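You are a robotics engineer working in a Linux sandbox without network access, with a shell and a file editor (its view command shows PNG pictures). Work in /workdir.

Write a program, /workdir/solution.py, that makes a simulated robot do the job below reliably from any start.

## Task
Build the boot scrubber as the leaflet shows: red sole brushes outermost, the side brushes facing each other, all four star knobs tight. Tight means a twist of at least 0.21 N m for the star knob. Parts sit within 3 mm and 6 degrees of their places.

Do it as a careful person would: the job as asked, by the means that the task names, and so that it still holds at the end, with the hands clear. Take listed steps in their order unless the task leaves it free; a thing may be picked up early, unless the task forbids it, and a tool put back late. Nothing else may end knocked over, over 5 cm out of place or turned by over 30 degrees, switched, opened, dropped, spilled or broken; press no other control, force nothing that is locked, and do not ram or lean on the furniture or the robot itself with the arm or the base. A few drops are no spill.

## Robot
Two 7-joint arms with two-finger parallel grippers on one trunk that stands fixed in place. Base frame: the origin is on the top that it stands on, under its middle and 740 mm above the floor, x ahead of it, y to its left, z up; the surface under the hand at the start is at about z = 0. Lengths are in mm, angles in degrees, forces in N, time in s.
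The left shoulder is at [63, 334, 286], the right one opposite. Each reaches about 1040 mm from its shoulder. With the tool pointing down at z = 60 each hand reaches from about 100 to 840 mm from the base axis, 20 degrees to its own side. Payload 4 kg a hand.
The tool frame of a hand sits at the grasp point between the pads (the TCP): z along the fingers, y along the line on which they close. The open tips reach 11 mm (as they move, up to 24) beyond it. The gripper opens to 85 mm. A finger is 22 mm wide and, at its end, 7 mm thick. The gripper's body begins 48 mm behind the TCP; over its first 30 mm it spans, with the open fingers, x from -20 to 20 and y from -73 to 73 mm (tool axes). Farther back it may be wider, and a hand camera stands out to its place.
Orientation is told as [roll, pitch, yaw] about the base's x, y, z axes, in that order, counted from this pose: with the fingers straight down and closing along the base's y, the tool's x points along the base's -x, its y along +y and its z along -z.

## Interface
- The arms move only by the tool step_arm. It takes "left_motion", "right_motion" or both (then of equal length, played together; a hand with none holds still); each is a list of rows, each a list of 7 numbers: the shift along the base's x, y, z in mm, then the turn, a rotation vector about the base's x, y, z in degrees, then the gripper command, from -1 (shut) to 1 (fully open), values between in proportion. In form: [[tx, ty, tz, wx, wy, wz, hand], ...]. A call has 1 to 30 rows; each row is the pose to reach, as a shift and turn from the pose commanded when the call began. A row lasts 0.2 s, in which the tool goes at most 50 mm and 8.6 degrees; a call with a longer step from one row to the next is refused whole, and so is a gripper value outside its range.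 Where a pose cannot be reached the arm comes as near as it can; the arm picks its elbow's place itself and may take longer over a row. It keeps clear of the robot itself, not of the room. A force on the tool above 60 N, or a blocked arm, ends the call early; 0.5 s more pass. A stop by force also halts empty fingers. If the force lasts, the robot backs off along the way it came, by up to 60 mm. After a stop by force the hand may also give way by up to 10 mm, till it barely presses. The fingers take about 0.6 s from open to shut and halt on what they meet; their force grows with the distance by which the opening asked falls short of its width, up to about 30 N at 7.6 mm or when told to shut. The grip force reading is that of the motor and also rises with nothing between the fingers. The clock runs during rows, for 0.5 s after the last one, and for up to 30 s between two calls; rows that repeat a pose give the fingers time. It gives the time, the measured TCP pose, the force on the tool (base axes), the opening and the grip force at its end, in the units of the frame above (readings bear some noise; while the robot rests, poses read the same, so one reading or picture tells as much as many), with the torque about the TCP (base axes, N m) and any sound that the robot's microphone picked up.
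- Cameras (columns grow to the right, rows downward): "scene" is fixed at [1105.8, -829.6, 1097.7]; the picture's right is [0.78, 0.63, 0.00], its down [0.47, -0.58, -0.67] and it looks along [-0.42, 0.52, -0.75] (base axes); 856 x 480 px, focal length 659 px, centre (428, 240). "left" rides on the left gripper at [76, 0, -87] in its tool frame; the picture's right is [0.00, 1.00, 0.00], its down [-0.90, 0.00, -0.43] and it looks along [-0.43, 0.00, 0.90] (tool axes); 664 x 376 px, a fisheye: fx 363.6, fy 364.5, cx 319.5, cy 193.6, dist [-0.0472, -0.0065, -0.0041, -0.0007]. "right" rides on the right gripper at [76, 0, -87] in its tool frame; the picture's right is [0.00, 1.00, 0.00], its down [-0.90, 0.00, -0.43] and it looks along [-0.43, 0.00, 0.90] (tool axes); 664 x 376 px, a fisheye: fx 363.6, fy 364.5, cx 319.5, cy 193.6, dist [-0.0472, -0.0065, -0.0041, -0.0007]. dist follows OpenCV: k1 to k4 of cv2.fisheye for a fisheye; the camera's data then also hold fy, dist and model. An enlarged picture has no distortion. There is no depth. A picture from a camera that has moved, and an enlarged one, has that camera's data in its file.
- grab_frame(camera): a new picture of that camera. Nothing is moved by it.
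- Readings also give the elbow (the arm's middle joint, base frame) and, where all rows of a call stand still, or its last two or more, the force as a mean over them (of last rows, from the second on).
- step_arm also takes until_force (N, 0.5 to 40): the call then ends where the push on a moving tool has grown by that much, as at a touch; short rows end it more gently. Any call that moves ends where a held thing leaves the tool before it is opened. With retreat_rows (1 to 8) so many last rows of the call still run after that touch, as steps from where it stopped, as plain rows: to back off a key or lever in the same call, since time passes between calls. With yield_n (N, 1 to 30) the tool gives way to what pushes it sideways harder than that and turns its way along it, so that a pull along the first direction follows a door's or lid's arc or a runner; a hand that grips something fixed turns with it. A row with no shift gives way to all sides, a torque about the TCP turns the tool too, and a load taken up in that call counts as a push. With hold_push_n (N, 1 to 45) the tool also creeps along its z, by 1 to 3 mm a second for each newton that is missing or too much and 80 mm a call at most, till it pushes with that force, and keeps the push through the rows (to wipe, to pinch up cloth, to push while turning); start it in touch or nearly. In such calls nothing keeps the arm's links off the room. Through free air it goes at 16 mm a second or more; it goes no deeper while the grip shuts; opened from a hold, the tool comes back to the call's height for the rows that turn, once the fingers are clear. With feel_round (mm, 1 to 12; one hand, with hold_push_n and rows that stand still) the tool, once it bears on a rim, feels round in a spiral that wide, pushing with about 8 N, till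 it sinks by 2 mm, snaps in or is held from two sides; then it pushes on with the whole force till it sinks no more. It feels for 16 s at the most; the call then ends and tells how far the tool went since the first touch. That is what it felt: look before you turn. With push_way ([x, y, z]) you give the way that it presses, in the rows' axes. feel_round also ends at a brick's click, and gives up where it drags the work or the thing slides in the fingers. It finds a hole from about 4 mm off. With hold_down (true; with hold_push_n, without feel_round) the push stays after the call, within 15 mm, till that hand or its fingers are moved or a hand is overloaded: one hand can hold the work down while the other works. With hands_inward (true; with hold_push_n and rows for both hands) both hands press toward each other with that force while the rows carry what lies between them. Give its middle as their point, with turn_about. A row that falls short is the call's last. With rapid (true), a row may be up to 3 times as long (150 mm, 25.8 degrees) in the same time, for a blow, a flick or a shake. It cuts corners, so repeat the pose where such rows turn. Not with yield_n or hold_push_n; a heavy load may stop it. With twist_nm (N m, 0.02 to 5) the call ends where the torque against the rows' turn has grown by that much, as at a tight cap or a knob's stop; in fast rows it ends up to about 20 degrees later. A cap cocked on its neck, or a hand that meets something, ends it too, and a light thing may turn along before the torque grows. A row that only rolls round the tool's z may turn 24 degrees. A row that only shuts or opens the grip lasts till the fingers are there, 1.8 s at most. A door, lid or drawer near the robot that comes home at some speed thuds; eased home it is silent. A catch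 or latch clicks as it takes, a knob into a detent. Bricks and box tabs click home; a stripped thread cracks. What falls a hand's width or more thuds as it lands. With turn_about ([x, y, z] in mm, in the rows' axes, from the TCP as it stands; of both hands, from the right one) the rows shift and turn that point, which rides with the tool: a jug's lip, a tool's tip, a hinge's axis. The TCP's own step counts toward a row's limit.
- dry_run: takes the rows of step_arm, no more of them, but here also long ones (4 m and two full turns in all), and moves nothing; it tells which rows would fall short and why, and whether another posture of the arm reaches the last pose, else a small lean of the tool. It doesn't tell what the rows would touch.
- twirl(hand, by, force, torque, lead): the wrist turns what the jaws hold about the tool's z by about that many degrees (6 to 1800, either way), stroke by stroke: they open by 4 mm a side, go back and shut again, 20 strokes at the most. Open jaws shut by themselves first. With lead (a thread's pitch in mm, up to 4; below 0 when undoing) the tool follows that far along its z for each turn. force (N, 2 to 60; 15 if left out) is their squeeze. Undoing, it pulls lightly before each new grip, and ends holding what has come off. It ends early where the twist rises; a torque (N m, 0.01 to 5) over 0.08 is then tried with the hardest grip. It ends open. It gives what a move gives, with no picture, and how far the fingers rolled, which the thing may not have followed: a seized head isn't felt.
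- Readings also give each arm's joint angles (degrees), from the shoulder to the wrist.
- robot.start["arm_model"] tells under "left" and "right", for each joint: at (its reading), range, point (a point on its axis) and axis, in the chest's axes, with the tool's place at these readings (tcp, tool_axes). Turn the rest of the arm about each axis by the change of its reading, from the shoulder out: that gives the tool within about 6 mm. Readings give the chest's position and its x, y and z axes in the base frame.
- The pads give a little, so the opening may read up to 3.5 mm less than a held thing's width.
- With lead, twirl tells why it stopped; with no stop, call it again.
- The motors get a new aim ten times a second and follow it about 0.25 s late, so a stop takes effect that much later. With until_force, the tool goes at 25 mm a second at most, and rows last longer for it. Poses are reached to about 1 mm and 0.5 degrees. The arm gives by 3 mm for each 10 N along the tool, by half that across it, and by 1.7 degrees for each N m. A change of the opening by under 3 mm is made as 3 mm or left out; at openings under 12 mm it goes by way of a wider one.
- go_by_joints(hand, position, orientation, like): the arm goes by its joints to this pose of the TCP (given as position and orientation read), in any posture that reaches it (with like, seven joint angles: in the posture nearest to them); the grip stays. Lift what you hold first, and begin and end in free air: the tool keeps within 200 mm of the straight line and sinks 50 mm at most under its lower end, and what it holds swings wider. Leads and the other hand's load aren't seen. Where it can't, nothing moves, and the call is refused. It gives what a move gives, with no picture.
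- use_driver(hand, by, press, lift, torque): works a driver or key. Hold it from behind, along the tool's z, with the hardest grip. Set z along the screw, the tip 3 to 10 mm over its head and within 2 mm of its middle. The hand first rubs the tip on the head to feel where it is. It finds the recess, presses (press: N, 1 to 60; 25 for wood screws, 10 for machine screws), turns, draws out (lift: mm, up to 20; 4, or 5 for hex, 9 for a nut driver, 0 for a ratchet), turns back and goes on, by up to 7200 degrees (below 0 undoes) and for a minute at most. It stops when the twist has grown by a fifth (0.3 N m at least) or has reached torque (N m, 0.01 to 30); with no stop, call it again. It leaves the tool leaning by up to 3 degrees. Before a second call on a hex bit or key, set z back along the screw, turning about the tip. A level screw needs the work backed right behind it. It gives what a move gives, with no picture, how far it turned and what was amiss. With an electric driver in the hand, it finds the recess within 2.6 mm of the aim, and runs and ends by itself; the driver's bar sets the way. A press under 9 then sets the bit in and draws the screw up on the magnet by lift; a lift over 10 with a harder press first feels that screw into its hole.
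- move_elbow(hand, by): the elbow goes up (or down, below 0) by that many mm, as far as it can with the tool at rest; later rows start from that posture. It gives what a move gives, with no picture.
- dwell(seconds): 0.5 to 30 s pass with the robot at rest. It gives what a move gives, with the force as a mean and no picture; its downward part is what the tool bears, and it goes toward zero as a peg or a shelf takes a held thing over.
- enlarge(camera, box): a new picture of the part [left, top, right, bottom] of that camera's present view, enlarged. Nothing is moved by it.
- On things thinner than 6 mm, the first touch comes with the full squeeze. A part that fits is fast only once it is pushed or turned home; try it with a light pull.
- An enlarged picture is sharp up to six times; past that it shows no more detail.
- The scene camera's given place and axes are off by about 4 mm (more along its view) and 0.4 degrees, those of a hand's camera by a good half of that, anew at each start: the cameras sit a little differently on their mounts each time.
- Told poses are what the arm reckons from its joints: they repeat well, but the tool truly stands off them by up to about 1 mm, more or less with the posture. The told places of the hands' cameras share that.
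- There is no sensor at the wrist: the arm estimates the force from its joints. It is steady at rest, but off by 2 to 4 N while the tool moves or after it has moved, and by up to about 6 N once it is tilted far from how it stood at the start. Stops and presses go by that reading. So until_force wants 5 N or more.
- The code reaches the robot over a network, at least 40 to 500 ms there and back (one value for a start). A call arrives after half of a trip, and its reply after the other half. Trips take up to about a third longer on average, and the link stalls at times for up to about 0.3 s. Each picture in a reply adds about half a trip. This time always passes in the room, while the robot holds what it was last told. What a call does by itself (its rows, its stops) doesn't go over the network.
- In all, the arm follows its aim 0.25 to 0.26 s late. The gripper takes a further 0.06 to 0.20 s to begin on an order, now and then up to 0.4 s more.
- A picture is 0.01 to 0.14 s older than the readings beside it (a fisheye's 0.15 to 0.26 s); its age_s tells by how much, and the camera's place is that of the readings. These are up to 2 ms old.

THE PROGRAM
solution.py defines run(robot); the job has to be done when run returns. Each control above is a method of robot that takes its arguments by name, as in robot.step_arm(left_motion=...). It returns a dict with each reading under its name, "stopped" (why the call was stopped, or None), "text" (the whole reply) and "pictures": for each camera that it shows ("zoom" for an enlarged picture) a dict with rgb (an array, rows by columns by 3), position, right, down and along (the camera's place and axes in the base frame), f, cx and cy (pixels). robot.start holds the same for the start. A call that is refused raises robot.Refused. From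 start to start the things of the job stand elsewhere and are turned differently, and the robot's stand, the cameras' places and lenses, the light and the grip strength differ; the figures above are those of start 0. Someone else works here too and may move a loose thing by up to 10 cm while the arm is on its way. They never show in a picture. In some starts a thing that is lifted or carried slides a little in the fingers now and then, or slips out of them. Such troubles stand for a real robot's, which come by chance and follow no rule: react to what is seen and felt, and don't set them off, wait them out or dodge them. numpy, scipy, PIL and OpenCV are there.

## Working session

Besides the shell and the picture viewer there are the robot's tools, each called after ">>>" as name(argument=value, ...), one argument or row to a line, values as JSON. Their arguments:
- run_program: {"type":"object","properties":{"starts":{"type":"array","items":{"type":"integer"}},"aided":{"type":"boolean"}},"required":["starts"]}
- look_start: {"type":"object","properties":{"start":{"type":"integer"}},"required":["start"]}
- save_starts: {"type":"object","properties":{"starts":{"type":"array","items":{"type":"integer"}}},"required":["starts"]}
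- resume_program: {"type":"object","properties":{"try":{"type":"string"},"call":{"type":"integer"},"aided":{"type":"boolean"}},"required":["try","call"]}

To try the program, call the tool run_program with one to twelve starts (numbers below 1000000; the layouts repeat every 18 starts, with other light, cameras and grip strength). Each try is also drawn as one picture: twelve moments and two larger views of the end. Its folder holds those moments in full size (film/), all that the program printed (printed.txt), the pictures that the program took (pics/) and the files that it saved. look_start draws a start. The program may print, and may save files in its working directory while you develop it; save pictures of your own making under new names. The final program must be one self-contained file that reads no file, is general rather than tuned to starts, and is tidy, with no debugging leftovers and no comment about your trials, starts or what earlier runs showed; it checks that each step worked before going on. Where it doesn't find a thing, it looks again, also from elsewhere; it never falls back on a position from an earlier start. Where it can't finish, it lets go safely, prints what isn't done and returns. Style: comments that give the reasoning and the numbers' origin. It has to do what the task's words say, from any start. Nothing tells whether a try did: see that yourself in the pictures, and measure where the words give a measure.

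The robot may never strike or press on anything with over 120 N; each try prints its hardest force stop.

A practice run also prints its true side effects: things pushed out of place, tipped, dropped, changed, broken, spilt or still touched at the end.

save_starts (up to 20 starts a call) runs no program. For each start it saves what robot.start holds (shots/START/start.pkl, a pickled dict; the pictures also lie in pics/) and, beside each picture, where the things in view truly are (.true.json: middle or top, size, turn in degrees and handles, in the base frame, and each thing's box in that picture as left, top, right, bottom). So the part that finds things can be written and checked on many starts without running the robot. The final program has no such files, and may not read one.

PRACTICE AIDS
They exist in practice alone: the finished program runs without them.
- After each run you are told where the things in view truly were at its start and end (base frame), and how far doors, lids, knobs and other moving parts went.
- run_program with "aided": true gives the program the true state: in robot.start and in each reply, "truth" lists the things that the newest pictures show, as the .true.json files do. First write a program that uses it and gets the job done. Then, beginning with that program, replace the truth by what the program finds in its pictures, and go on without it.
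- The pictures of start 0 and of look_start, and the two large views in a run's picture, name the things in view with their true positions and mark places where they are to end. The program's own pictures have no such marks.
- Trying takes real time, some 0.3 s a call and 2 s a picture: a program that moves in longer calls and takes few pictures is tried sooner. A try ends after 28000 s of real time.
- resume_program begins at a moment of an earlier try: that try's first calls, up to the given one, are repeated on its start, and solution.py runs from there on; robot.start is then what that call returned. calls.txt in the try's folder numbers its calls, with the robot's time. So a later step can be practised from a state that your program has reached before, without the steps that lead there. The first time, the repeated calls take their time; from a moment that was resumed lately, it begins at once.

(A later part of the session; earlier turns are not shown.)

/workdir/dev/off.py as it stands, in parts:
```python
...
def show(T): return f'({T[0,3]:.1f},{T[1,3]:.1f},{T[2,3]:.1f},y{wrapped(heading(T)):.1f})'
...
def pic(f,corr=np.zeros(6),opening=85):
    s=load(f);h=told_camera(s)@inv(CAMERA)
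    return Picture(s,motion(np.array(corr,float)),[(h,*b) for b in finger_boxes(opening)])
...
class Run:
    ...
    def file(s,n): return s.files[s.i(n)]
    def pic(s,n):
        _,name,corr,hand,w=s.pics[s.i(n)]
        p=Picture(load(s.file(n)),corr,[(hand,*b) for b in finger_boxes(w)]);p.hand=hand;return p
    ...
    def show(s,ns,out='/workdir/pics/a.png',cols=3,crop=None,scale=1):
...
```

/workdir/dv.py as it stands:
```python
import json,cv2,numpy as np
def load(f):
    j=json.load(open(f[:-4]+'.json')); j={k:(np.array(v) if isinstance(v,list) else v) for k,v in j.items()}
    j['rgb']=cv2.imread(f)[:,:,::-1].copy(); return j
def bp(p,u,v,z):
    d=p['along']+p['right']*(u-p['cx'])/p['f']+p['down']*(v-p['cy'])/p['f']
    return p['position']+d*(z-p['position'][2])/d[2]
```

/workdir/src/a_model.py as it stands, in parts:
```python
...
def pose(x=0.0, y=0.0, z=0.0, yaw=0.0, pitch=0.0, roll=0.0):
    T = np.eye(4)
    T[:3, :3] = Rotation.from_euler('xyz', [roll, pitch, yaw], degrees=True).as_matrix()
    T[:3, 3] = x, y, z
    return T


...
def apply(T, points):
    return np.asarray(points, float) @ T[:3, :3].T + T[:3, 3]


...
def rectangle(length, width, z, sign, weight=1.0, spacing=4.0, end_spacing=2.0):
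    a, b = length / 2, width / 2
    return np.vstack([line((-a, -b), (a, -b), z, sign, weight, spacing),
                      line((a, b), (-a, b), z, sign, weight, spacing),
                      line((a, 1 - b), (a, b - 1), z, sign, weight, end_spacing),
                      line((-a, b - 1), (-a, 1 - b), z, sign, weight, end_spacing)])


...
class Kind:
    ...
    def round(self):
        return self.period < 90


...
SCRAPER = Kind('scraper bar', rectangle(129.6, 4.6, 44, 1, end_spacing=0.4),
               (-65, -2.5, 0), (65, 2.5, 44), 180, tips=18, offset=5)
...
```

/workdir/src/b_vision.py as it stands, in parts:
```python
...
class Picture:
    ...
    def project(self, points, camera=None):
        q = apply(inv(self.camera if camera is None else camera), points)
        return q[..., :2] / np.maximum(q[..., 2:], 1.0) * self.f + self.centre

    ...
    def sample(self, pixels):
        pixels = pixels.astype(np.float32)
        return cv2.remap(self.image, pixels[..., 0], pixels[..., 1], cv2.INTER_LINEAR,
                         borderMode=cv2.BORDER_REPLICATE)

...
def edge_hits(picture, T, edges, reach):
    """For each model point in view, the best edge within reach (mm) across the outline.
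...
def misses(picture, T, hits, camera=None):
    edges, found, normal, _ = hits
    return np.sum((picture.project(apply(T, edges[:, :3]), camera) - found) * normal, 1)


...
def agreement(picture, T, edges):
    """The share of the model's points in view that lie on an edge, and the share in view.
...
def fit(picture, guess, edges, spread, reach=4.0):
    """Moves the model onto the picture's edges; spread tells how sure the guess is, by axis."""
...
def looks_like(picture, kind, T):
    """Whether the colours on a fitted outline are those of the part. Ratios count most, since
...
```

```bash
cd /workdir && cat src/d_job.py; cat dev/debug.py; cat dev/off.py; cat v.py
```

```text
# ---------------------------------------------------------------------------------- the job

KINDS = (RED, BLACK, SCRAPER, CLAMP, SLEEVE, SIDE, KNOB)
FLAT = (5, 5, 0.01, 0.01, 0.01, 1)  # how sure a pose is (see fit), for a thing at a known height


def grasp_of(kind, T, yaw, lean):
    """The tool pose that takes a part lying at T."""
    middle = apply(T, [0, (kind.low[1] + kind.high[1]) / 2, kind.tips])
    # A leant finger, 22 mm wide, is lowest at one corner.
    tips = tool(*middle, yaw, lean)
    tips[:3, 3] += pose(yaw=yaw)[:3, :3] @ [-kind.offset, 0, 11 * np.sin(np.radians(lean))]
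    return tips @ pose(z=-tip_reach(kind.width))


class Job:
    def __init__(self, robot):
        self.robot = robot
        readings = dict(robot.start)
        self.arms = [Arm(robot, name, readings) for name in ('right', 'left')]
        self.plate = None
        self.done = []
        self.seen = {kind: [] for kind in KINDS}  # loose parts, as last seen

    def use(self, arm):
        for other in self.arms:
            if other is not arm:
                other.park()

    def arms_by_distance(self, point):
        return sorted(self.arms, key=lambda arm: np.linalg.norm(arm.shoulder[:2] - point[:2]))

    def look_at(self, arm, point, distance, like):
        self.use(arm)
        arm.travel(arm.aimed_at(point, distance, like), rest=2)
        return arm.look()

    def look_down(self, arm, point, distance):
        """With the wrist on the arm's own side, where it reaches farthest."""
        arm.set_opening(FULL_OPEN)
        return self.look_at(arm, point, distance, tool(0, 0, 0, 180 - 90 * arm.side, LEAN))

    # ------------------------------------------------------------------------------ the plate

    def marks(self):
        """The tops of the pins and studs that no part covers yet."""
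        kinds = [seat.kind for seat in self.done]
        studs = STUD_EDGES[kinds.count(KNOB) * len(STUD_EDGES) // 4:]
        return studs if CLAMP in kinds else np.vstack([studs, PIN_EDGES])

    def plate_in(self, picture, guess, spread):
        T = fit_plate(picture, guess, self.marks(), spread)
        return T if agreement(picture, T, self.marks())[0] > 0.6 else None

    def find_plate(self):
        scene = Picture(self.call_scene())
        spots = [T[:3, 3] for T in detect(scene, PLATE)]
        for spot in spots + [np.array([x, y, 0.0]) for y in (0, -200, 200) for x in (450, 650)]:
            picture = self.look_down(self.arms_by_distance(spot)[0], spot, 380)
            for T in detect(picture, PLATE):
                T = self.plate_in(picture, T, (10, 10, 5, 0.3, 0.3, 2))
                if T is not None:
                    self.plate = pose(*T[:2, 3], 0, wrapped(heading(T), 180))
                    return
        raise Trouble("the plate isn't to be seen")

    def call_scene(self):
        return self.robot.grab_frame(camera='scene')['pictures']['scene']

    def calibrate(self, arm):
        """Views from three sides and at two leans tell the mount's error from the plate's place."""
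        views, own = [], 180 - 90 * arm.side
        for yaw, lean in ((own, LEAN), (own, 5), (180, LEAN), (180, 0), (360 - own, 0)):
            picture = self.look_at(arm, apply(self.plate, [0, 0, 50]), 280, tool(0, 0, 0, yaw, lean))
            T = self.plate_in(picture, self.plate, (10, 10, 5, 0.3, 0.3, 2))
            if T is not None:
                views.append((picture, edge_hits(picture, T, self.marks(), 0.6)))
                arm.correction, self.plate, miss = calibrated(views, self.plate)
        if len(views) < 4 or miss > 0.8:
            raise Trouble(f"the {arm.name} camera's views of the plate don't agree")

    def measure_plate(self, picture):
        T = self.plate_in(picture, self.plate, FLAT)
        if T is None:
            raise Trouble("the plate isn't where it was")
        self.plate = T

    def view_seat(self, arm, seat, like):
        """A picture with the seat's pins or studs in it, past whatever the hand holds."""
        if seat.kind.round:
            return self.look_at(arm, apply(self.plate, [*seat.pose[:2, 3], STUD_TOP]), 190, like)
        ahead = -30 * pose(yaw=heading(like))[:3, 0]
        return self.look_at(arm, self.plate[:3, 3] + ahead, 300, like)

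    # ------------------------------------------------------------------------------ loose parts

    def loose(self, picture, kind):
        mounted = [apply(self.plate, seat.pose[:3, 3]) for seat in self.done if seat.kind is kind]
        return [T for T in detect(picture, kind)
                if all(np.linalg.norm(T[:2, 3] - point[:2]) > 12 for point in mounted)]

    def search(self, kind):
        """Yields rough poses of loose parts: those seen before, then those of a new look round."""
        spots = [(0, -340), (0, 340), (0, -450), (0, 450), (0, 0), (-150, -300), (-150, 300)]
        while True:
            while self.seen[kind]:
                yield self.seen[kind].pop(0)
            if not spots:
                return
            spot = apply(self.plate, [*spots.pop(0), 0])
            picture = self.look_down(self.arms_by_distance(spot)[0], spot, 420)
            for other in {seat.kind for seat in SEATS if seat not in self.done}:
                found = self.loose(picture, other)
                self.seen[other] = found + [T for T in self.seen[other] if all(
                    np.linalg.norm(T[:2, 3] - new[:2, 3]) > 18 for new in found)]

    def tool_at(self, arm, place, kind, held):
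        """The tool pose that brings the held part to this place, or None if out of reach."""
        T = place @ inv(held)
        turns = [180 + arm.bearing(place) - heading(T)] if kind.round else np.arange(0, 360, kind.period)
        poses = sorted((place @ pose(yaw=turn) @ inv(held) for turn in turns),
                       key=lambda T: abs(heading(T) - 180 + 45 * arm.side))
        return next((T for T in poses if arm.reaches(T) and arm.reaches(raised(T, CARRY - T[2, 3]))), None)

    def plan(self, kind, T, place):
        """The arm and the grasp with which a part can be taken at T and brought to the place."""
        for arm in self.arms_by_distance(T[:3, 3]):
            # Round parts stand in rows along the plate, with the tray's rim close beside them.
            axis = heading(self.plate) + 90 if kind.round else heading(T)
            yaws = sorted([axis % 360, (axis + 180) % 360], key=lambda yaw: abs(yaw - 180 + 90 * arm.side))
            for lean in kind.leans:
                for yaw in yaws:
                    grasp = grasp_of(kind, T, yaw, lean)
                    if arm.reaches(grasp) and arm.reaches(raised(grasp, CARRY - grasp[2, 3])) \
                            and self.tool_at(arm, place, kind, inv(grasp) @ T) is not None:
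                        return arm, grasp
        return None, None

    def fetch(self, seat):
        """Finds and takes a part for the seat. Returns the arm and the part's pose in its tool."""
        kind, place = seat.kind, self.plate @ seat.pose
        for rough in self.search(kind):
            arm, grasp = self.plan(kind, rough, place)
            if arm is None:
                arm, grasp = self.plan(kind, rough, self.relay_place())
                if arm is None:
                    continue
                held = self.take(arm, kind, rough, grasp)
                if held is not None:
                    self.set_down(arm, kind, held, self.relay_place())
                continue
            held = self.take(arm, kind, rough, grasp)
            if held is not None:
                return arm, held
        raise Trouble(f'no loose {kind.name} is to be seen within reach')

    def relay_place(self):
        return self.plate @ pose(0, -93, 96)

    def take(self, arm, kind, rough, grasp):
        """Measures the part from close by and grips it. Returns None if it isn't there now."""
        arm.set_opening(FULL_OPEN)
        top = apply(rough, [0, 0, kind.top])
        picture = self.look_at(arm, top, 170 if kind.round else 230, grasp)
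        found = detect(picture, kind, [rough[2, 3]])
        T = min(found, key=lambda T: np.linalg.norm(T[:2, 3] - rough[:2, 3]), default=None)
        if T is None or np.linalg.norm(T[:2, 3] - rough[:2, 3]) > 15:
            self.seen[kind] = self.loose(picture, kind) + self.seen[kind]
            return None
        level = min((0.0, 5.0, 8.0, 13.0, 96.0), key=lambda z: abs(z - T[2, 3]) - 3 * (z == kind.rest))
        T = fit(picture, pose(*T[:2, 3], level, heading(T)), kind.edges, FLAT, 2.0)
        yaw = heading(grasp) + (0 if kind.round else wrapped(heading(T) - heading(grasp), 180))
        grasp = grasp_of(kind, T, yaw, slant(grasp))
        arm.set_opening(kind.width + 17)
        arm.go(raised(grasp, kind.high[2] + 15), rest=2)
        if arm.move(grasp, stride=5, until_force=10):
            raise Trouble(f'the fingers met something on the way to the {kind.name}')
        arm.grip(0)
        if abs(arm.opening - kind.width) > 3:
            raise Trouble(f'the fingers shut to {arm.opening:.0f} mm, not on the {kind.name}')
        held = self.in_hand(arm, arm.look(), kind, inv(arm.pose) @ T, at_rest=True)
        arm.go(raised(arm.pose, 30), stride=10, rest=0)
        return held

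    def in_hand(self, arm, picture, kind, held, at_rest=False):
        """The held part's pose in the tool. The pads fix all but its slide and turn in their plane."""
        if abs(arm.opening - kind.width) > 3:
            raise Trouble(f'the {kind.name} has left the fingers')
        free = not at_rest and kind is not SCRAPER
        spread = (4, 4 if kind.round else 1, 4 if free else 0.01, 0.01,
                  3 if free and not kind.round else 0.01, 10 if kind is KNOB else 1)
        T = fit(picture, arm.pose @ held, kind.edges, spread, 3.0)
        return inv(arm.pose) @ T

    def set_down(self, arm, kind, held, place):
        goal = self.tool_at(arm, place, kind, held)
        arm.travel(raised(goal, 20), rest=2)
        arm.move(raised(goal, -1), stride=2, until_force=8)
        self.seen[kind].insert(0, arm.pose @ held)
        self.let_go(arm, kind)

    def let_go(self, arm, kind):
        arm.grip(kind.width + 7)
        arm.go(raised(arm.pose, max(20.0, CARRY - arm.pose[2, 3])), stride=20, rest=0)

    # ------------------------------------------------------------------------------ mounting

    def mount(self, arm, seat, held):
        kind = seat.kind
        like = self.tool_at(arm, self.plate @ seat.pose, kind, held)
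        picture = self.view_seat(arm, seat, like)
        self.measure_plate(picture)
        held = self.in_hand(arm, picture, kind, held)

        def at(z):
            place = raised(self.plate @ seat.pose, z - seat.pose[2, 3])
            return self.tool_at(arm, place, kind, held)

        arm.travel(at(seat.entry + 15), rest=2)
        held = self.in_hand(arm, arm.look(), kind, held)
        arm.go(at(seat.entry + 6), stride=5, rest=2)
        arm.go(at(seat.entry + 2), stride=5, rest=2)
        if kind is KNOB:
            return self.screw(arm, seat, held, at)
        arm.move(at(seat.entry - 8), stride=2, until_force=10)
        held = self.in_hand(arm, arm.look(), kind, held)
        lowest = seat.pose[2, 3] + seat.release
        arm.move(at(lowest - (0 if seat.release else 0.5)), stride=4, until_force=12)
        held = self.in_hand(arm, arm.look(), kind, held)
        self.let_go(arm, kind)
        self.check(arm, seat, like)

    def screw(self, arm, seat, held, at):
        raise Trouble('knobs are next')

    def check(self, arm, seat, like):
        arm.set_opening(FULL_OPEN)
        picture = self.view_seat(arm, seat, like)
        self.measure_plate(picture)
        place = self.plate @ seat.pose
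        T = fit(picture, place, seat.kind.edges, (3, 3, 3, 0.01, 0.01 if seat.kind.round else 2, 2), 3.0)
        return steps_of(inv(place) @ T), agreement(picture, T, seat.kind.edges)

    def build(self):
        for arm in self.arms:
            arm.unfold()
        self.find_plate()
        for arm in self.arms:
            self.calibrate(arm)
        for seat in SEATS:
            self.mount(*self.with_seat(seat))
            self.done.append(seat)

    def with_seat(self, seat):
        arm, held = self.fetch(seat)
        return arm, seat, held


def run(robot):
    job = Job(robot)
    try:
        job.build()
    except Trouble as trouble:
        print(trouble)


# ======== development only ========
import time as _time, traceback as _tb, pickle as _pk
np.set_printoptions(precision=2, suppress=True, linewidth=200)
_N = [0]
def _log(*a):
    with open('log.txt', 'a') as f: print(*a, file=f)
def _s(v):
    if isinstance(v, np.ndarray) and v.shape == (4, 4):
        e = Rotation.from_matrix(v[:3, :3] if v[2, 2] > 0 else v[:3, :3] @ DOWN[:3, :3]).as_euler('xyz', degrees=True)
        return '<%.1f %.1f %.1f r%.1f p%.1f y%.1f>' % (*v[:3, 3], *e)
    if isinstance(v, (Arm, Kind)): return v.name
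    if isinstance(v, Seat): return f'{v.kind.name}#{SEATS.index(v)}'
    if isinstance(v, Picture): return 'pic%s' % getattr(v, 'n', '')
    if isinstance(v, (list, tuple)): return '[' + ' '.join(_s(x) for x in v) + ']'
    if isinstance(v, float): return '%.2f' % v
    if isinstance(v, np.ndarray) and v.size > 12: return '..'
    if callable(v): return '-'
    return str(v)
_call = Arm.call
def _c(self, control, **k):
    r = _call(self, control, **k); _N[0] += 1
    if control in ('enlarge', 'grab_frame'): return r
    g = lambda n: self.readings[self.name + '_' + n]
    extra = [l for l in r['text'].split('\n') if l and not l.startswith(('left_', 'right_', 'chest', 'clock', 'left joints', 'right joints'))]
    _log('     ', _N[0], control[:5], self.name[0], 't', r['clock'], _s(self.pose), 'F', g('ft_force'), g('torque'), 'w', g('width'), 'q', [int(x) for x in g('joint angles')],
         {a: b for a, b in k.items() if 'motion' not in a and a != 'hand'} or '', extra or '')
    return r
Arm.call = _c
_look = Arm.look
def _l(self):
    p = _look(self); p.n = _N[0]; _PICS.append((p.n, self.name, self.correction, self.pose, self.opening)); return p
_PICS = []
Arm.look = _l
_move = Arm.move
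def _m(self, *goals, **k):
    r = _move(self, *goals, **k)
    d = steps_of(inv(goals[-1]) @ self.pose); R = goals[-1][:3, :3]
    _log('         err', R @ d[:3], R @ d[3:]); return r
Arm.move = _m
_ih = Job.in_hand
def _i(self, arm, picture, kind, held, *a, **k):
    h = _ih(self, arm, picture, kind, held, *a, **k); T = arm.pose @ h
    _log('   IN_HAND', kind.name, _s(picture), 'change', steps_of(inv(held) @ h), 'on plate', _s(inv(self.plate) @ T), 'q', np.round(agreement(picture, T, kind.edges), 2))
    _HELD.append((picture.n, kind.name, h, self.plate)); return h
_HELD = []
Job.in_hand = _i
def _wrap(name):
    f = getattr(Job, name)
    def w(self, *a, **k):
        if name in ('fetch', 'mount', 'calibrate', 'install'): _log('>>', name, _s(a))
        try: r = f(self, *a, **k)
        except Trouble as e:
            _log('  !!', name, e); raise
        _log('  ', name, _s(a), '->', _s(r), 'plate ' + _s(self.plate) if 'plate' in name else '', 'corr %s' % steps_of(a[0].correction) if name == 'calibrate' else '')
        return r
    setattr(Job, name, w)
for _n in list(vars(Job)):
    if callable(getattr(Job, _n)) and _n not in ('__init__', 'in_hand', 'use', 'arms_by_distance', 'look_at', 'look_down', 'marks', 'search', 'tool_at', 'call_scene', 'view_seat', 'with_seat', 'relay_place', 'plate_in', 'let_go', 'spots', 'place_of'): _wrap(_n)
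_init = Job.__init__
_J = []
def _in(self, robot): _init(self, robot); _J.append(self)
Job.__init__ = _in
_run = run
def run(robot):
    t = _time.time()
    try: _run(robot)
    except Exception: _log(_tb.format_exc()); print(_tb.format_exc()[-600:])
    finally:
        _pk.dump((_PICS, _HELD), open('dbg.pkl', 'wb'))
        print('done', len(_J[0].done), 'calls', _N[0], 'clock', _J[0].arms[0].readings['clock'], 'real %.0f' % (_time.time() - t), 'cpu %.0f' % _time.process_time())
import sys,glob,time,json,pickle;sys.path.insert(0,'/workdir')
from dv import load
exec(open('/workdir/src/a_model.py').read()+open('/workdir/src/b_vision.py').read())
np.set_printoptions(precision=2,suppress=True,linewidth=170)
def show(T): return f'({T[0,3]:.1f},{T[1,3]:.1f},{T[2,3]:.1f},y{wrapped(heading(T)):.1f})'
def overlay(p,items,name):
    im=np.ascontiguousarray(p.image.clip(0,255).astype(np.uint8)[:,:,::-1])
    for T,e in items:
        P=apply(T,e[:,:3])
        for uv in p.project(P)[p.shows(P)]: cv2.circle(im,(int(uv[0]*16),int(uv[1]*16)),10,(0,255,0),-1,cv2.LINE_AA,4)
    cv2.imwrite(name,im)
CORR={'3R':[1.69,1.28,2.71,-.05,.18,-.13],'3L':[-1.5,.67,.85,0,-.1,-.11],'0R':[3.01,-1.64,1.09,-.08,-.35,.04],'0L':[.3,0,-.42,-.23,.45,.17],'6R':[-.78,.57,-1.53,.03,.12,-.39],'6L':[-3.13,.53,6.8,0,.17,-.16]}
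CAMERA = pose(75.6, 0, -86.6, pitch=-LEAN) @ pose(yaw=90)
def pic(f,corr=np.zeros(6),opening=85):
    s=load(f);h=told_camera(s)@inv(CAMERA)
    return Picture(s,motion(np.array(corr,float)),[(h,*b) for b in finger_boxes(opening)])
import os
class Run:
    def __init__(s,name):
        s.d=glob.glob(f'/workdir/runs/{name}')[0];s.pics,s.held=pickle.load(open(s.d+'/dbg.pkl','rb'))[:2]
        s.files=sorted(glob.glob(s.d+'/pics/*zoom.png'),key=lambda f:int(os.path.basename(f).split('_')[0]))
        s.files=[f for f in s.files if cv2.imread(f).shape[1]==664] if len(s.files)!=len(s.pics) else s.files
    def i(s,n): return [p[0] for p in s.pics].index(n)
    def file(s,n): return s.files[s.i(n)]
    def pic(s,n):
        _,name,corr,hand,w=s.pics[s.i(n)]
        p=Picture(load(s.file(n)),corr,[(hand,*b) for b in finger_boxes(w)]);p.hand=hand;return p
    def part(s,n):
        h=[h for h in s.held if h[0]==n][0];return {k.name:k for k in (RED,BLACK,SCRAPER,CLAMP,SLEEVE,SIDE,KNOB)}[h[1]],s.pics[s.i(n)][3]@h[2],h[3]
    def show(s,ns,out='/workdir/pics/a.png',cols=3,crop=None,scale=1):
        ims=[]
        for n in ns:
            try:
                k,T,P=s.part(n);overlay(s.pic(n),[(T,k.edges)],'/tmp/o.png');im=cv2.imread('/tmp/o.png')
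            except IndexError: im=cv2.imread(s.file(n))
            if crop: im=im[crop[1]:crop[3],crop[0]:crop[2]]
            im=cv2.resize(im,None,fx=scale,fy=scale,interpolation=cv2.INTER_CUBIC if scale>1 else cv2.INTER_AREA);cv2.putText(im,str(n),(5,22),0,.8,(0,255,255),2);ims.append(im)
        while len(ims)%cols: ims.append(0*ims[0])
        cv2.imwrite(out,np.vstack([np.hstack(ims[j:j+cols]) for j in range(0,len(ims),cols)]))
# v.py run out cols scale n...
exec(open('/workdir/dev/off.py').read())
a=sys.argv;Run(a[1]).show([int(x) for x in a[5:]],f'/workdir/pics/{a[2]}.png',int(a[3]),scale=float(a[4]))
```

View /workdir/start0/pics/000_scene.png

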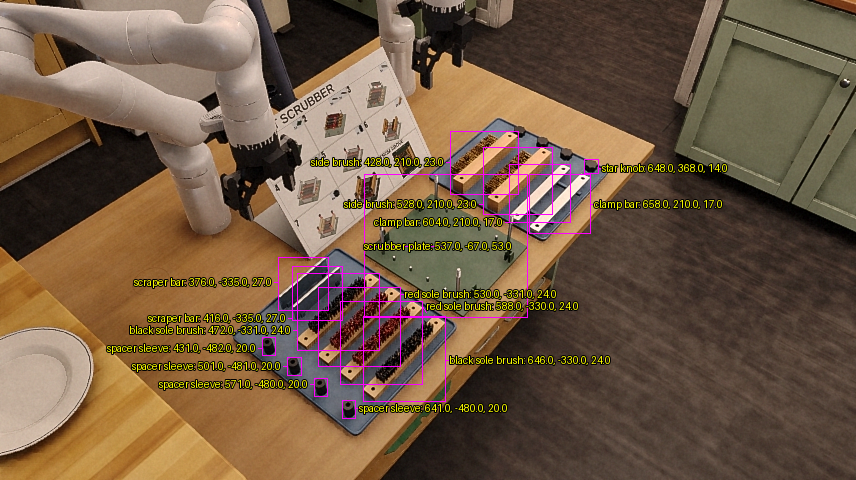

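```bash
cd /workdir && ls runs runs/006_start3 pics | head -120; tail -60 runs/006_start3/log.txt | cut -c1-220
```

```text
pics:
a.png
b.png
c.png
leaf.png
mont0.png
mont1.png
mont2.png

runs:
002_start3
003_start3
004_start0
004_start3
004_start6
005_start3
006_start2
006_start3
006_start6

runs/006_start3:
calls.txt
dbg.pkl
film
film.png
log.txt
pics
printed.txt
solution.py
      156 step_ r t 266.4 <570.1 39.2 189.9 r-0.4 p25.5 y-89.1> F [1.0, 0.8, 0.9] [-0.11, 0.31, -0.11] w 85.1 q [1, 51, -49, 71, 18, 55, 49]  
         err [-0.1   0.09 -0.44] [-0.    0.09 -0.02]
   measure_plate [pic157] -> None plate <569.9 40.1 -0.0 r0.0 p0.0 y0.5> 
   check [right scraper bar#5 <446.1 35.6 52.3 r-0.3 p25.5 y-89.0>] -> [[ 0.    0.43  0.21 -0.    0.01 -0.02] [0.00 0.50]]  
   mount [right scraper bar#5 <-16.4 1.0 41.2 r0.6 p25.5 y-179.3>] -> None  
>> fetch [clamp bar#6]
      158 step_ r t 270.0 <573.2 -331.6 310.2 r0.2 p25.5 y-90.1> F [-0.3, 0.6, -0.6] [-0.05, 0.28, -0.13] w 85.1 q [-42, 43, -60, 67, 11, 83, 80]  
         err [ 0.25 -0.93 -0.14] [-0.   -0.18 -0.19]
   loose [pic159 clamp bar] -> []  
   loose [pic159 side brush] -> []  
   loose [pic159 star knob] -> []  
   loose [pic159 spacer sleeve] -> [<445.3 -404.9 4.7 r0.0 p-0.0 y0.8> <585.1 -407.9 4.8 r0.0 p0.0 y4.0> <515.2 -406.5 4.7 r0.0 p-0.0 y2.6> <655.0 -409.4 4.8 r0.0 p0.0 y4.6>]  
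      160 step_ r t 275.9 <419.6 -469.1 300.5 r0.0 p0.0 y-179.9> F [0.8, 0.4, 1.0] [0.01, 0.29, 0.13] w 85.1 q [-50, 14, -37, 93, 9, 74, 11]  
         err [-0.4  0.9  0.5] [0.  0.  0.1]
      161 step_ l t 280.0 <566.9 410.9 308.4 r0.0 p25.6 y90.0> F [-1.8, 0.1, -2.4] [-0.23, -0.33, 0.15] w 85.1 q [-45, 42, -49, 62, 5, 88, 93]  
         err [-0.38  0.04 -0.38] [-0.1  0.   0. ]
   loose [pic162 clamp bar] -> [<615.9 335.1 13.8 r-0.0 p-0.0 y90.8> <669.7 335.9 13.7 r-0.0 p-0.0 y90.8>]  
   loose [pic162 side brush] -> [<557.1 334.3 5.4 r0.0 p-0.0 y90.8> <457.2 332.8 5.2 r0.0 p-0.0 y90.8>]  
   loose [pic162 star knob] -> []  
   loose [pic162 spacer sleeve] -> []  
   plan [clamp bar <615.9 335.1 13.8 r-0.0 p-0.0 y90.8> <570.7 -52.9 22.0 r0.0 p0.0 y0.5>] -> [left <615.9 329.3 35.9 r-0.0 p25.5 y90.8>]  
      163 step_ l t 284.6 <616.0 365.3 140.8 r0.2 p25.4 y90.8> F [-1.2, 1.6, -2.8] [-0.31, -0.23, 0.05] w 85.1 q [-37, 54, -44, 71, 10, 66, 92]  
         err [ 0.19 -0.31  0.23] [ 0.1   0.18 -0.09]
      165 step_ l t 287.0 <615.8 329.7 58.0 r-0.4 p25.5 y91.0> F [0.5, 1.8, -1.8] [-0.46, -0.06, -0.08] w 40.9 q [-34, 59, -41, 78, 12, 53, 90]  
         err [-0.55  0.1  -0.13] [ 0.01 -0.36  0.36]
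      166 step_ l t 288.9 <616.8 329.6 35.1 r0.2 p25.5 y90.7> F [-0.3, -0.7, -1.4] [-0.15, -0.06, -0.01] w 40.9 q [-33, 62, -41, 77, 13, 53, 91] {'until_force': 10} 
         err [ 0.45 -0.   -0.03] [-0.    0.18 -0.2 ]
      167 step_ l t 290.5 <617.0 329.6 35.4 r0.2 p25.5 y90.7> F [-0.3, -0.7, -1.2] [-0.14, -0.09, 0.02] w 23.9 q [-33, 62, -41, 77, 13, 53, 91]  
   IN_HAND clamp bar pic168 change [ 0.26 -1.28 -0.   -0.   -0.    0.07] on plate <50.1 295.2 13.0 r-0.0 p0.0 y90.4> q [1.   0.43]
      169 step_ l t 292.2 <616.6 329.9 66.0 r0.2 p25.5 y90.7> F [-0.1, 1.2, -2.4] [-0.46, -0.17, -0.12] w 23.9 q [-34, 59, -42, 77, 12, 56, 90]  
         err [-0.4  0.3  0.6] [-0. -0. -0.]
   take [left clamp bar <615.9 335.1 13.8 r-0.0 p-0.0 y90.8> <615.9 329.3 35.9 r-0.0 p25.5 y90.8>] -> <-15.1 -0.7 17.6 r0.3 p-25.5 y-0.3>  
   fetch [clamp bar#6] -> [left <-15.1 -0.7 17.6 r0.3 p-25.5 y-0.3>]  
>> mount [left clamp bar#6 <-15.1 -0.7 17.6 r0.3 p-25.5 y-0.3>]
      170 step_ l t 296.4 <570.0 41.1 189.1 r0.2 p25.8 y-179.9> F [0.1, 0.4, -3.5] [-0.13, -0.23, -0.04] w 23.9 q [59, 33, 33, 95, -7, 34, -28]  
         err [0.65 0.09 0.33] [-0.  -0.3 -0.2]
   measure_plate [pic171] -> None plate <570.3 40.1 -0.0 r0.0 p0.0 y0.6> 
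   IN_HAND clamp bar pic171 change [-1.05  0.16 -0.43 -0.   -0.23  0.03] on plate <-5.2 1.5 166.2 r0.0 p0.1 y179.7> q [0.97 0.42]
      172 step_ l t 298.8 <576.1 -53.9 141.8 r0.1 p25.4 y-179.5> F [-0.4, 1.2, -3.2] [-0.17, -0.41, -0.23] w 23.9 q [63, 45, 32, 82, -9, 38, -37]  
         err [-0.08 -0.55 -1.04] [0.09 0.33 0.16]
   IN_HAND clamp bar pic173 change [-0.1  -0.03  0.18 -0.    0.29 -0.  ] on plate <-0.1 -93.5 119.2 r-0.1 p-0.0 y-179.8> q [0.97 0.42]
      174 step_ l t 300.8 <576.4 -53.2 134.0 r0.1 p25.4 y-179.5> F [-1.8, 0.0, -2.8] [-0.03, -0.43, -0.1] w 23.9 q [63, 45, 32, 83, -9, 37, -37]  
         err [0.21 0.18 0.36] [0.09 0.04 0.16]
      175 step_ l t 302.2 <575.7 -52.8 129.4 r0.1 p25.5 y180.0> F [-2.7, 0.9, -3.3] [-0.19, -0.64, -0.15] w 23.9 q [62, 45, 32, 84, -9, 35, -36]  
         err [-0.49  0.58 -0.24] [ 0.09 -0.07 -0.34]
      176 step_ l t 304.2 <576.2 -54.1 119.4 r0.1 p25.5 y-179.5> F [-2.1, 2.4, -2.9] [-0.43, -0.5, -0.2] w 23.9 q [63, 46, 32, 84, -9, 35, -37] {'until_force': 10} 
         err [ 0.01 -0.72 -0.24] [ 0.09 -0.06  0.16]
   IN_HAND clamp bar pic177 change [ 0.14 -0.18 -0.33 -0.    0.07 -0.01] on plate <-0.1 -93.5 96.4 r-0.1 p0.1 y-179.9> q [1.   0.44]
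      178 step_ l t 307.9 <576.2 -53.3 74.7 r0.5 p25.2 y-179.3> F [-0.3, 0.4, -2.8] [-0.08, -0.37, 0.09] w 23.9 q [61, 50, 30, 85, -10, 29, -37] {'until_force': 12} 
         err [-0.16  0.26 -0.26] [-0.27  0.16  0.17]
   IN_HAND clamp bar pic179 change [-0.4   0.43  1.15 -0.   -0.77 -0.12] on plate <0.2 -93.3 52.9 r0.3 p-0.9 y-180.0> q [0.71 0.43]
      180 step_ l t 309.7 <576.4 -53.5 75.2 r0.5 p25.2 y-179.3> F [-0.3, 0.6, -1.7] [-0.09, -0.38, 0.08] w 31.1 q [61, 50, 30, 85, -10, 29, -37]  
      181 step_ l t 311.4 <576.4 -53.1 161.9 r0.5 p25.2 y-179.3> F [-1.1, 0.6, -2.7] [-0.02, -0.39, -0.21] w 31.1 q [62, 43, 32, 81, -8, 40, -36]  
         err [-0.   0.4 -0.1] [ 0.  0. -0.]
      182 step_ l t 313.9 <569.4 40.1 188.9 r0.1 p25.6 y-179.9> F [-0.5, 1.2, -2.8] [-0.08, -0.31, -0.01] w 85.1 q [59, 33, 33, 94, -6, 34, -28]  
         err [-0.3  -0.89  0.13] [ 0.09 -0.1  -0.16]
  !! measure_plate the plate isn't where it was
  !! check the plate isn't where it was
  !! mount the plate isn't where it was
  !! build the plate isn't where it was
```

```bash
cd /workdir && python3 v.py 006_start3 a 2 0.9 159 162 164 182 2>&1 | tail -3; grep -n "pic" runs/006_start3/log.txt | sed -n '1,200p' | grep -c . ; cat runs/006_start3/printed.txt | head
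```

```text
  File "<string>", line 24, in file
  File "<string>", line 23, in i
ValueError: 182 is not in list
63
the plate isn't where it was
done 6 calls 183 clock 313.9 real 292 cpu 13
```

```bash
cd /workdir && python3 v.py 006_start3 a 2 0.9 159 162 164 183 2>&1 | tail -3
```

```text
(no output)
```

View /workdir/pics/a.png

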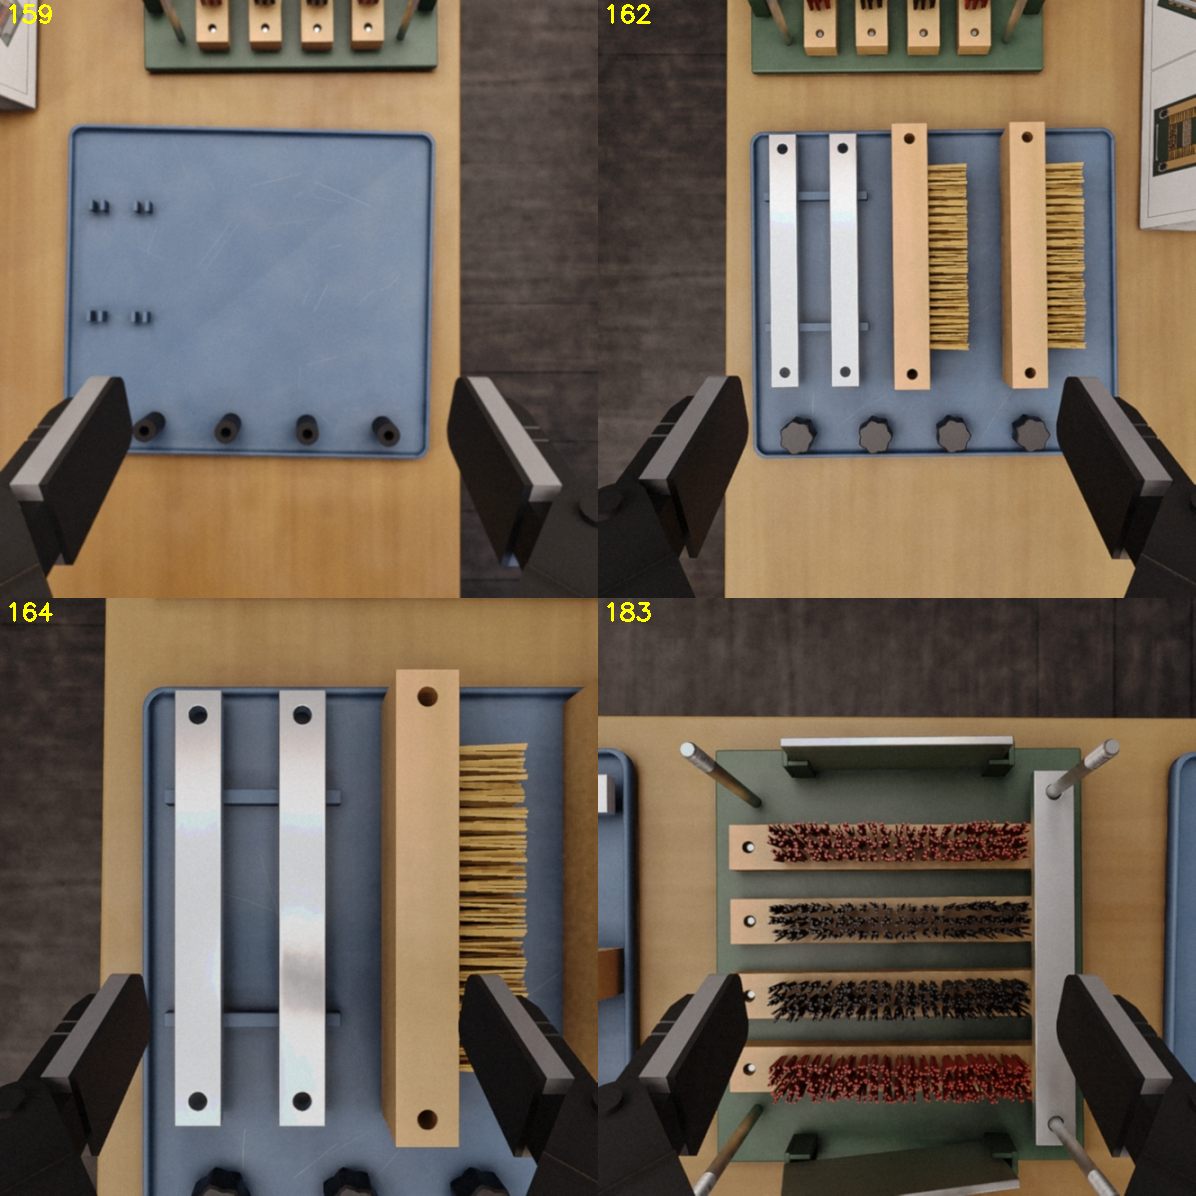

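```bash
cd /workdir && grep -n "scraper" runs/006_start2/log.txt | cut -c1-200 | tail -32; grep -h IN_HAND runs/006_start*/log.txt | awk '{print $2, $(NF-1), $NF}' | sort | uniq -c | sort -k2,2 -k1,1nr | awk '{printf "%s; ", $0}' | tr -s ' ' | cut -c1-1500
```

```text
211:   loose [pic116 scraper bar] -> []  
212:   take [right scraper bar <489.4 -301.6 2.3 r-0.0 p-0.0 y86.1> <489.0 -306.8 46.6 r0.0 p25.5 y-93.9>] -> None  
213:   plan [scraper bar <449.6 -299.0 3.1 r-0.0 p0.0 y86.1> <737.8 -8.7 8.0 r0.0 p-0.0 y91.9>] -> [right <449.2 -304.2 47.4 r0.0 p25.5 y-93.9>]  
221:   IN_HAND scraper bar pic122 change [ 0.19 -0.01  0.    0.   -0.    0.14] on plate <-173.9 -280.1 0.0 r-0.0 p0.0 y84.2> q [0.91 0.45]
224:   take [right scraper bar <449.6 -299.0 3.1 r-0.0 p0.0 y86.1> <449.2 -304.2 47.4 r0.0 p25.5 y-93.9>] -> <-14.5 0.1 42.2 r0.1 p25.9 y-179.8>  
225:   fetch [scraper bar#4] -> [right <-14.5 0.1 42.2 r0.1 p25.9 y-179.8>]  
226:>> mount [right scraper bar#4 <-14.5 0.1 42.2 r0.1 p25.9 y-179.8>]
230:   IN_HAND scraper bar pic125 change [-2.    0.13 -0.   -0.    0.    0.21] on plate <1.3 0.7 146.0 r-0.1 p0.1 y90.0> q [0.78 0.42]
233:   IN_HAND scraper bar pic127 change [-1.64 -0.28 -0.    0.    0.   -0.2 ] on plate <122.4 -1.9 44.8 r0.3 p0.1 y90.0> q [0.6  0.42]
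240:   IN_HAND scraper bar pic131 change [-0.52 -0.09 -0.    0.    0.    0.46] on plate <123.9 -1.4 26.4 r-0.3 p-0.3 y90.2> q [0.81 0.42]
243:   IN_HAND scraper bar pic133 change [ 0.19  0.09 -0.   -0.    0.    0.07] on plate <123.1 -1.7 26.6 r0.0 p0.1 y90.3> q [0.88 0.42]
250:   check [right scraper bar#4 <737.8 -14.0 52.3 r-0.0 p25.9 y-87.9>] -> [[-0. -0.  0. -0. -0.  0.] [0.00 0.49]]  
251:   mount [right scraper bar#4 <-14.5 0.1 42.2 r0.1 p25.9 y-179.8>] -> None  
252:>> fetch [scraper bar#5]
259:   loose [pic139 scraper bar] -> [<489.6 -301.6 2.3 r-0.0 p-0.0 y86.1>]  
260:   plan [scraper bar <489.6 -301.6 2.3 r-0.0 p-0.0 y86.1> <491.8 -17.1 8.0 r0.0 p-0.0 y91.9>] -> [right <489.3 -306.8 46.6 r0.0 p25.5 y-93.9>]  
263:   loose [pic141 scraper bar] -> []  
264:   take [right scraper bar <489.6 -301.6 2.3 r-0.0 p-0.0 y86.1> <489.3 -306.8 46.6 r0.0 p25.5 y-93.9>] -> None  
273:   loose [pic144 scraper bar] -> []  
282:   loose [pic147 scraper bar] -> [<489.6 -301.4 3.3 r-0.0 p-0.0 y86.1>]  
283:   plan [scraper bar <489.6 -301.4 3.3 r-0.0 p-0.0 y86.1> <491.8 -17.1 8.0 r0.0 p-0.0 y91.9>] -> [right <489.3 -306.7 47.6 r0.0 p25.5 y-93.9>]  
286:   loose [pic149 scraper bar] -> []  
287:   take [right scraper bar <489.6 -301.4 3.3 r-0.0 p-0.0 y86.1> <489.3 -306.7 47.6 r0.0 p25.5 y-93.9>] -> None  
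296:   loose [pic152 scraper bar] -> []  
305:   loose [pic155 scraper bar] -> []  
312:   loose [pic157 scraper bar] -> [<490.3 -301.7 2.5 r0.0 p-0.0 y86.0>]  
313:   plan [scraper bar <490.3 -301.7 2.5 r0.0 p-0.0 y86.0> <491.8 -17.1 8.0 r0.0 p-0.0 y91.9>] -> [right <489.9 -307.0 46.7 r0.0 p25.5 y-94.0>]  
316:   loose [pic159 scraper bar] -> []  
317:   take [right scraper bar <490.3 -301.7 2.5 r0.0 p-0.0 y86.0> <489.9 -307.0 46.7 r0.0 p25.5 y-94.0>] -> None  
326:   loose [pic162 scraper bar] -> []  
327:  !! fetch no loose scraper bar is to be seen within reach
328:  !! build no loose scraper bar is to be seen within reach
 9 black [0.99 0.43]; 2 black [0.95 0.43]; 2 black [0.97 0.42]; 2 black [0.99 0.42]; 1 black [0.87 0.43]; 1 black [0.87 0.44]; 1 black [0.9 0.42]; 1 black [0.96 0.43]; 1 black [0.97 0.44]; 2 clamp [0.97 0.42]; 1 clamp [0.71 0.43]; 1 clamp [1. 0.43]; 1 clamp [1. 0.44]; 8 red [1. 0.43]; 5 red [0.99 0.43]; 2 red [0.9 0.43]; 2 red [0.94 0.43]; 1 red [0.87 0.43]; 1 red [0.88 0.43]; 1 red [0.89 0.43]; 1 red [0.93 0.43]; 2 scraper [0.62 0.42]; 2 scraper [0.78 0.42]; 1 scraper [0.6 0.42]; 1 scraper [0.64 0.43]; 1 scraper [0.66 0.42]; 1 scraper [0.69 0.42]; 1 scraper [0.72 0.42]; 1 scraper [0.75 0.42]; 1 scraper [0.76 0.45]; 1 scraper [0.81 0.42]; 1 scraper [0.88 0.42]; 1 scraper [0.91 0.42]; 1 scraper [0.91 0.45]; 
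```

```bash
cd /workdir && cat > /tmp/t.py <<'E'
exec(open('/workdir/dev/off.py').read())
R=Run('006_start2')
ims=[]
for n in (116,122,125,127):
    im=cv2.imread(R.file(n)); print(im.shape)
    ims.append(cv2.resize(im[0:664,232:432],None,fx=1.5,fy=1.5,interpolation=cv2.INTER_CUBIC))
cv2.imwrite('/workdir/pics/a.png',np.hstack(ims))
p=R.pic(116)
for L,W,z in ((129.6,4.6,44),(128.5,4.0,44),(128.5,4.4,44),(129.6,4.6,43.3),(130,5,43)):
    e=rectangle(L,W,z,1,end_spacing=0.4)
    T=fit(p,pose(489.4,-301.6,5,86.1),e,(10,10,8,.1,.1,5))
    print(L,W,z,show(T),np.round(agreement(p,T,e),2),looks_like(p,SCRAPER,T))
E
python3 /tmp/t.py
```

```text
(664, 664, 3)
(664, 664, 3)
(664, 664, 3)
(664, 664, 3)
129.6 4.6 44 (490.5,-300.1,-3.6,y86.0) [0.5 1. ] True
128.5 4.0 44 (490.2,-304.3,13.0,y86.0) [1.   0.91] True
128.5 4.4 44 (490.5,-301.1,1.6,y86.0) [0.5 1. ] True
129.6 4.6 43.3 (490.5,-300.1,-3.2,y86.0) [0.5 1. ] True
130 5 43 (490.7,-297.7,-11.9,y86.0) [0.5 1. ] True
```

View /workdir/pics/a.png

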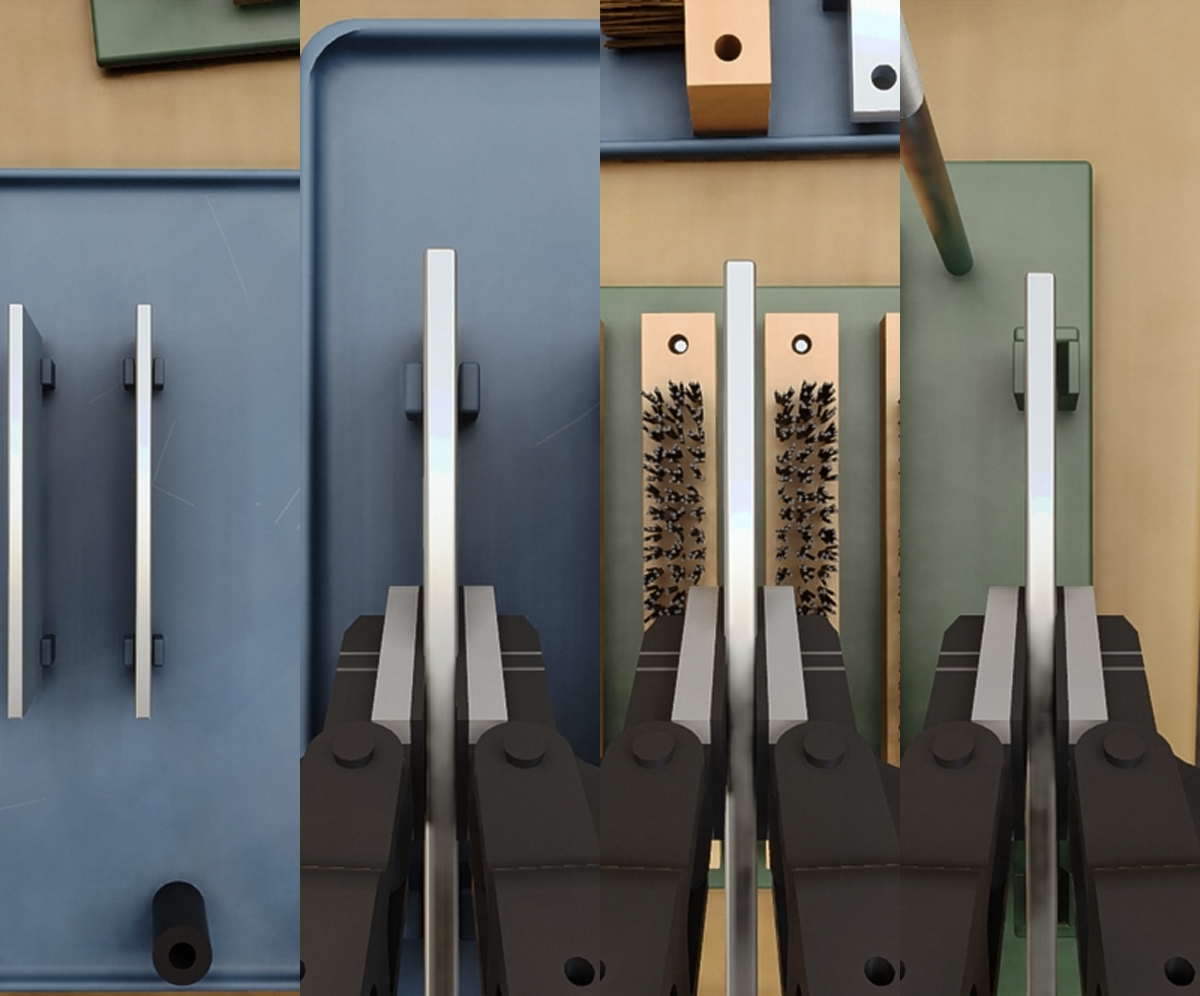

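```bash
cd /workdir && cat > /tmp/t.py <<'E'
exec(open('/workdir/dev/off.py').read())
import collections
S=collections.Counter()
for f in glob.glob('/workdir/shots/*/pics/*scene.true.json'):
    d=json.load(open(f)); d=d if isinstance(d,list) else d.get('things',d)
    for t in d:
        if 'scraper' in t['name']: S[tuple(t['size'])]+=1
print(S)
R=Run('006_start2')
p=R.pic(116); print(p.f,p.camera[:3,3])
T=pose(490.4,-301.6,5,86.1)
P=apply(T,[[x,0,44] for x in np.arange(-70,70.1,0.25)])
v=p.sample(p.project(P)[None])[0,:,0]
print(v[:40].round());print(v[-40:].round())
e=SCRAPER.edges
h=edge_hits(p,T,e,4.0); ends=np.abs(h[0][:,4])<1
print(misses(p,T,h)[ends],h[3][ends])
E
python3 /tmp/t.py
```

```text
Counter({(130.0, 5.0, 44.0): 36})
496.1 [ 490.73 -303.82  280.79]
[100.  99.  99.  99.  99.  99.  99.  98.  98.  97.  96.  96.  96.  95.  95.  96.  96.  96.  98. 100. 113. 127. 148. 164. 170. 174. 174. 174. 174. 174. 175. 175. 175.
 175. 175. 175. 176. 176. 177. 177.]
[219. 219. 219. 219. 219. 219. 219. 218. 218. 219. 219. 219. 217. 202. 184. 157. 138. 129. 125. 125. 124. 124. 124. 124. 124. 124. 124. 124. 124. 124. 124. 124. 123.
 123. 123. 123. 123. 123. 123. 123.]
[2.29 2.28 2.28 2.27 2.27 2.28] [1. 1. 1. 1. 1. 1.]
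```

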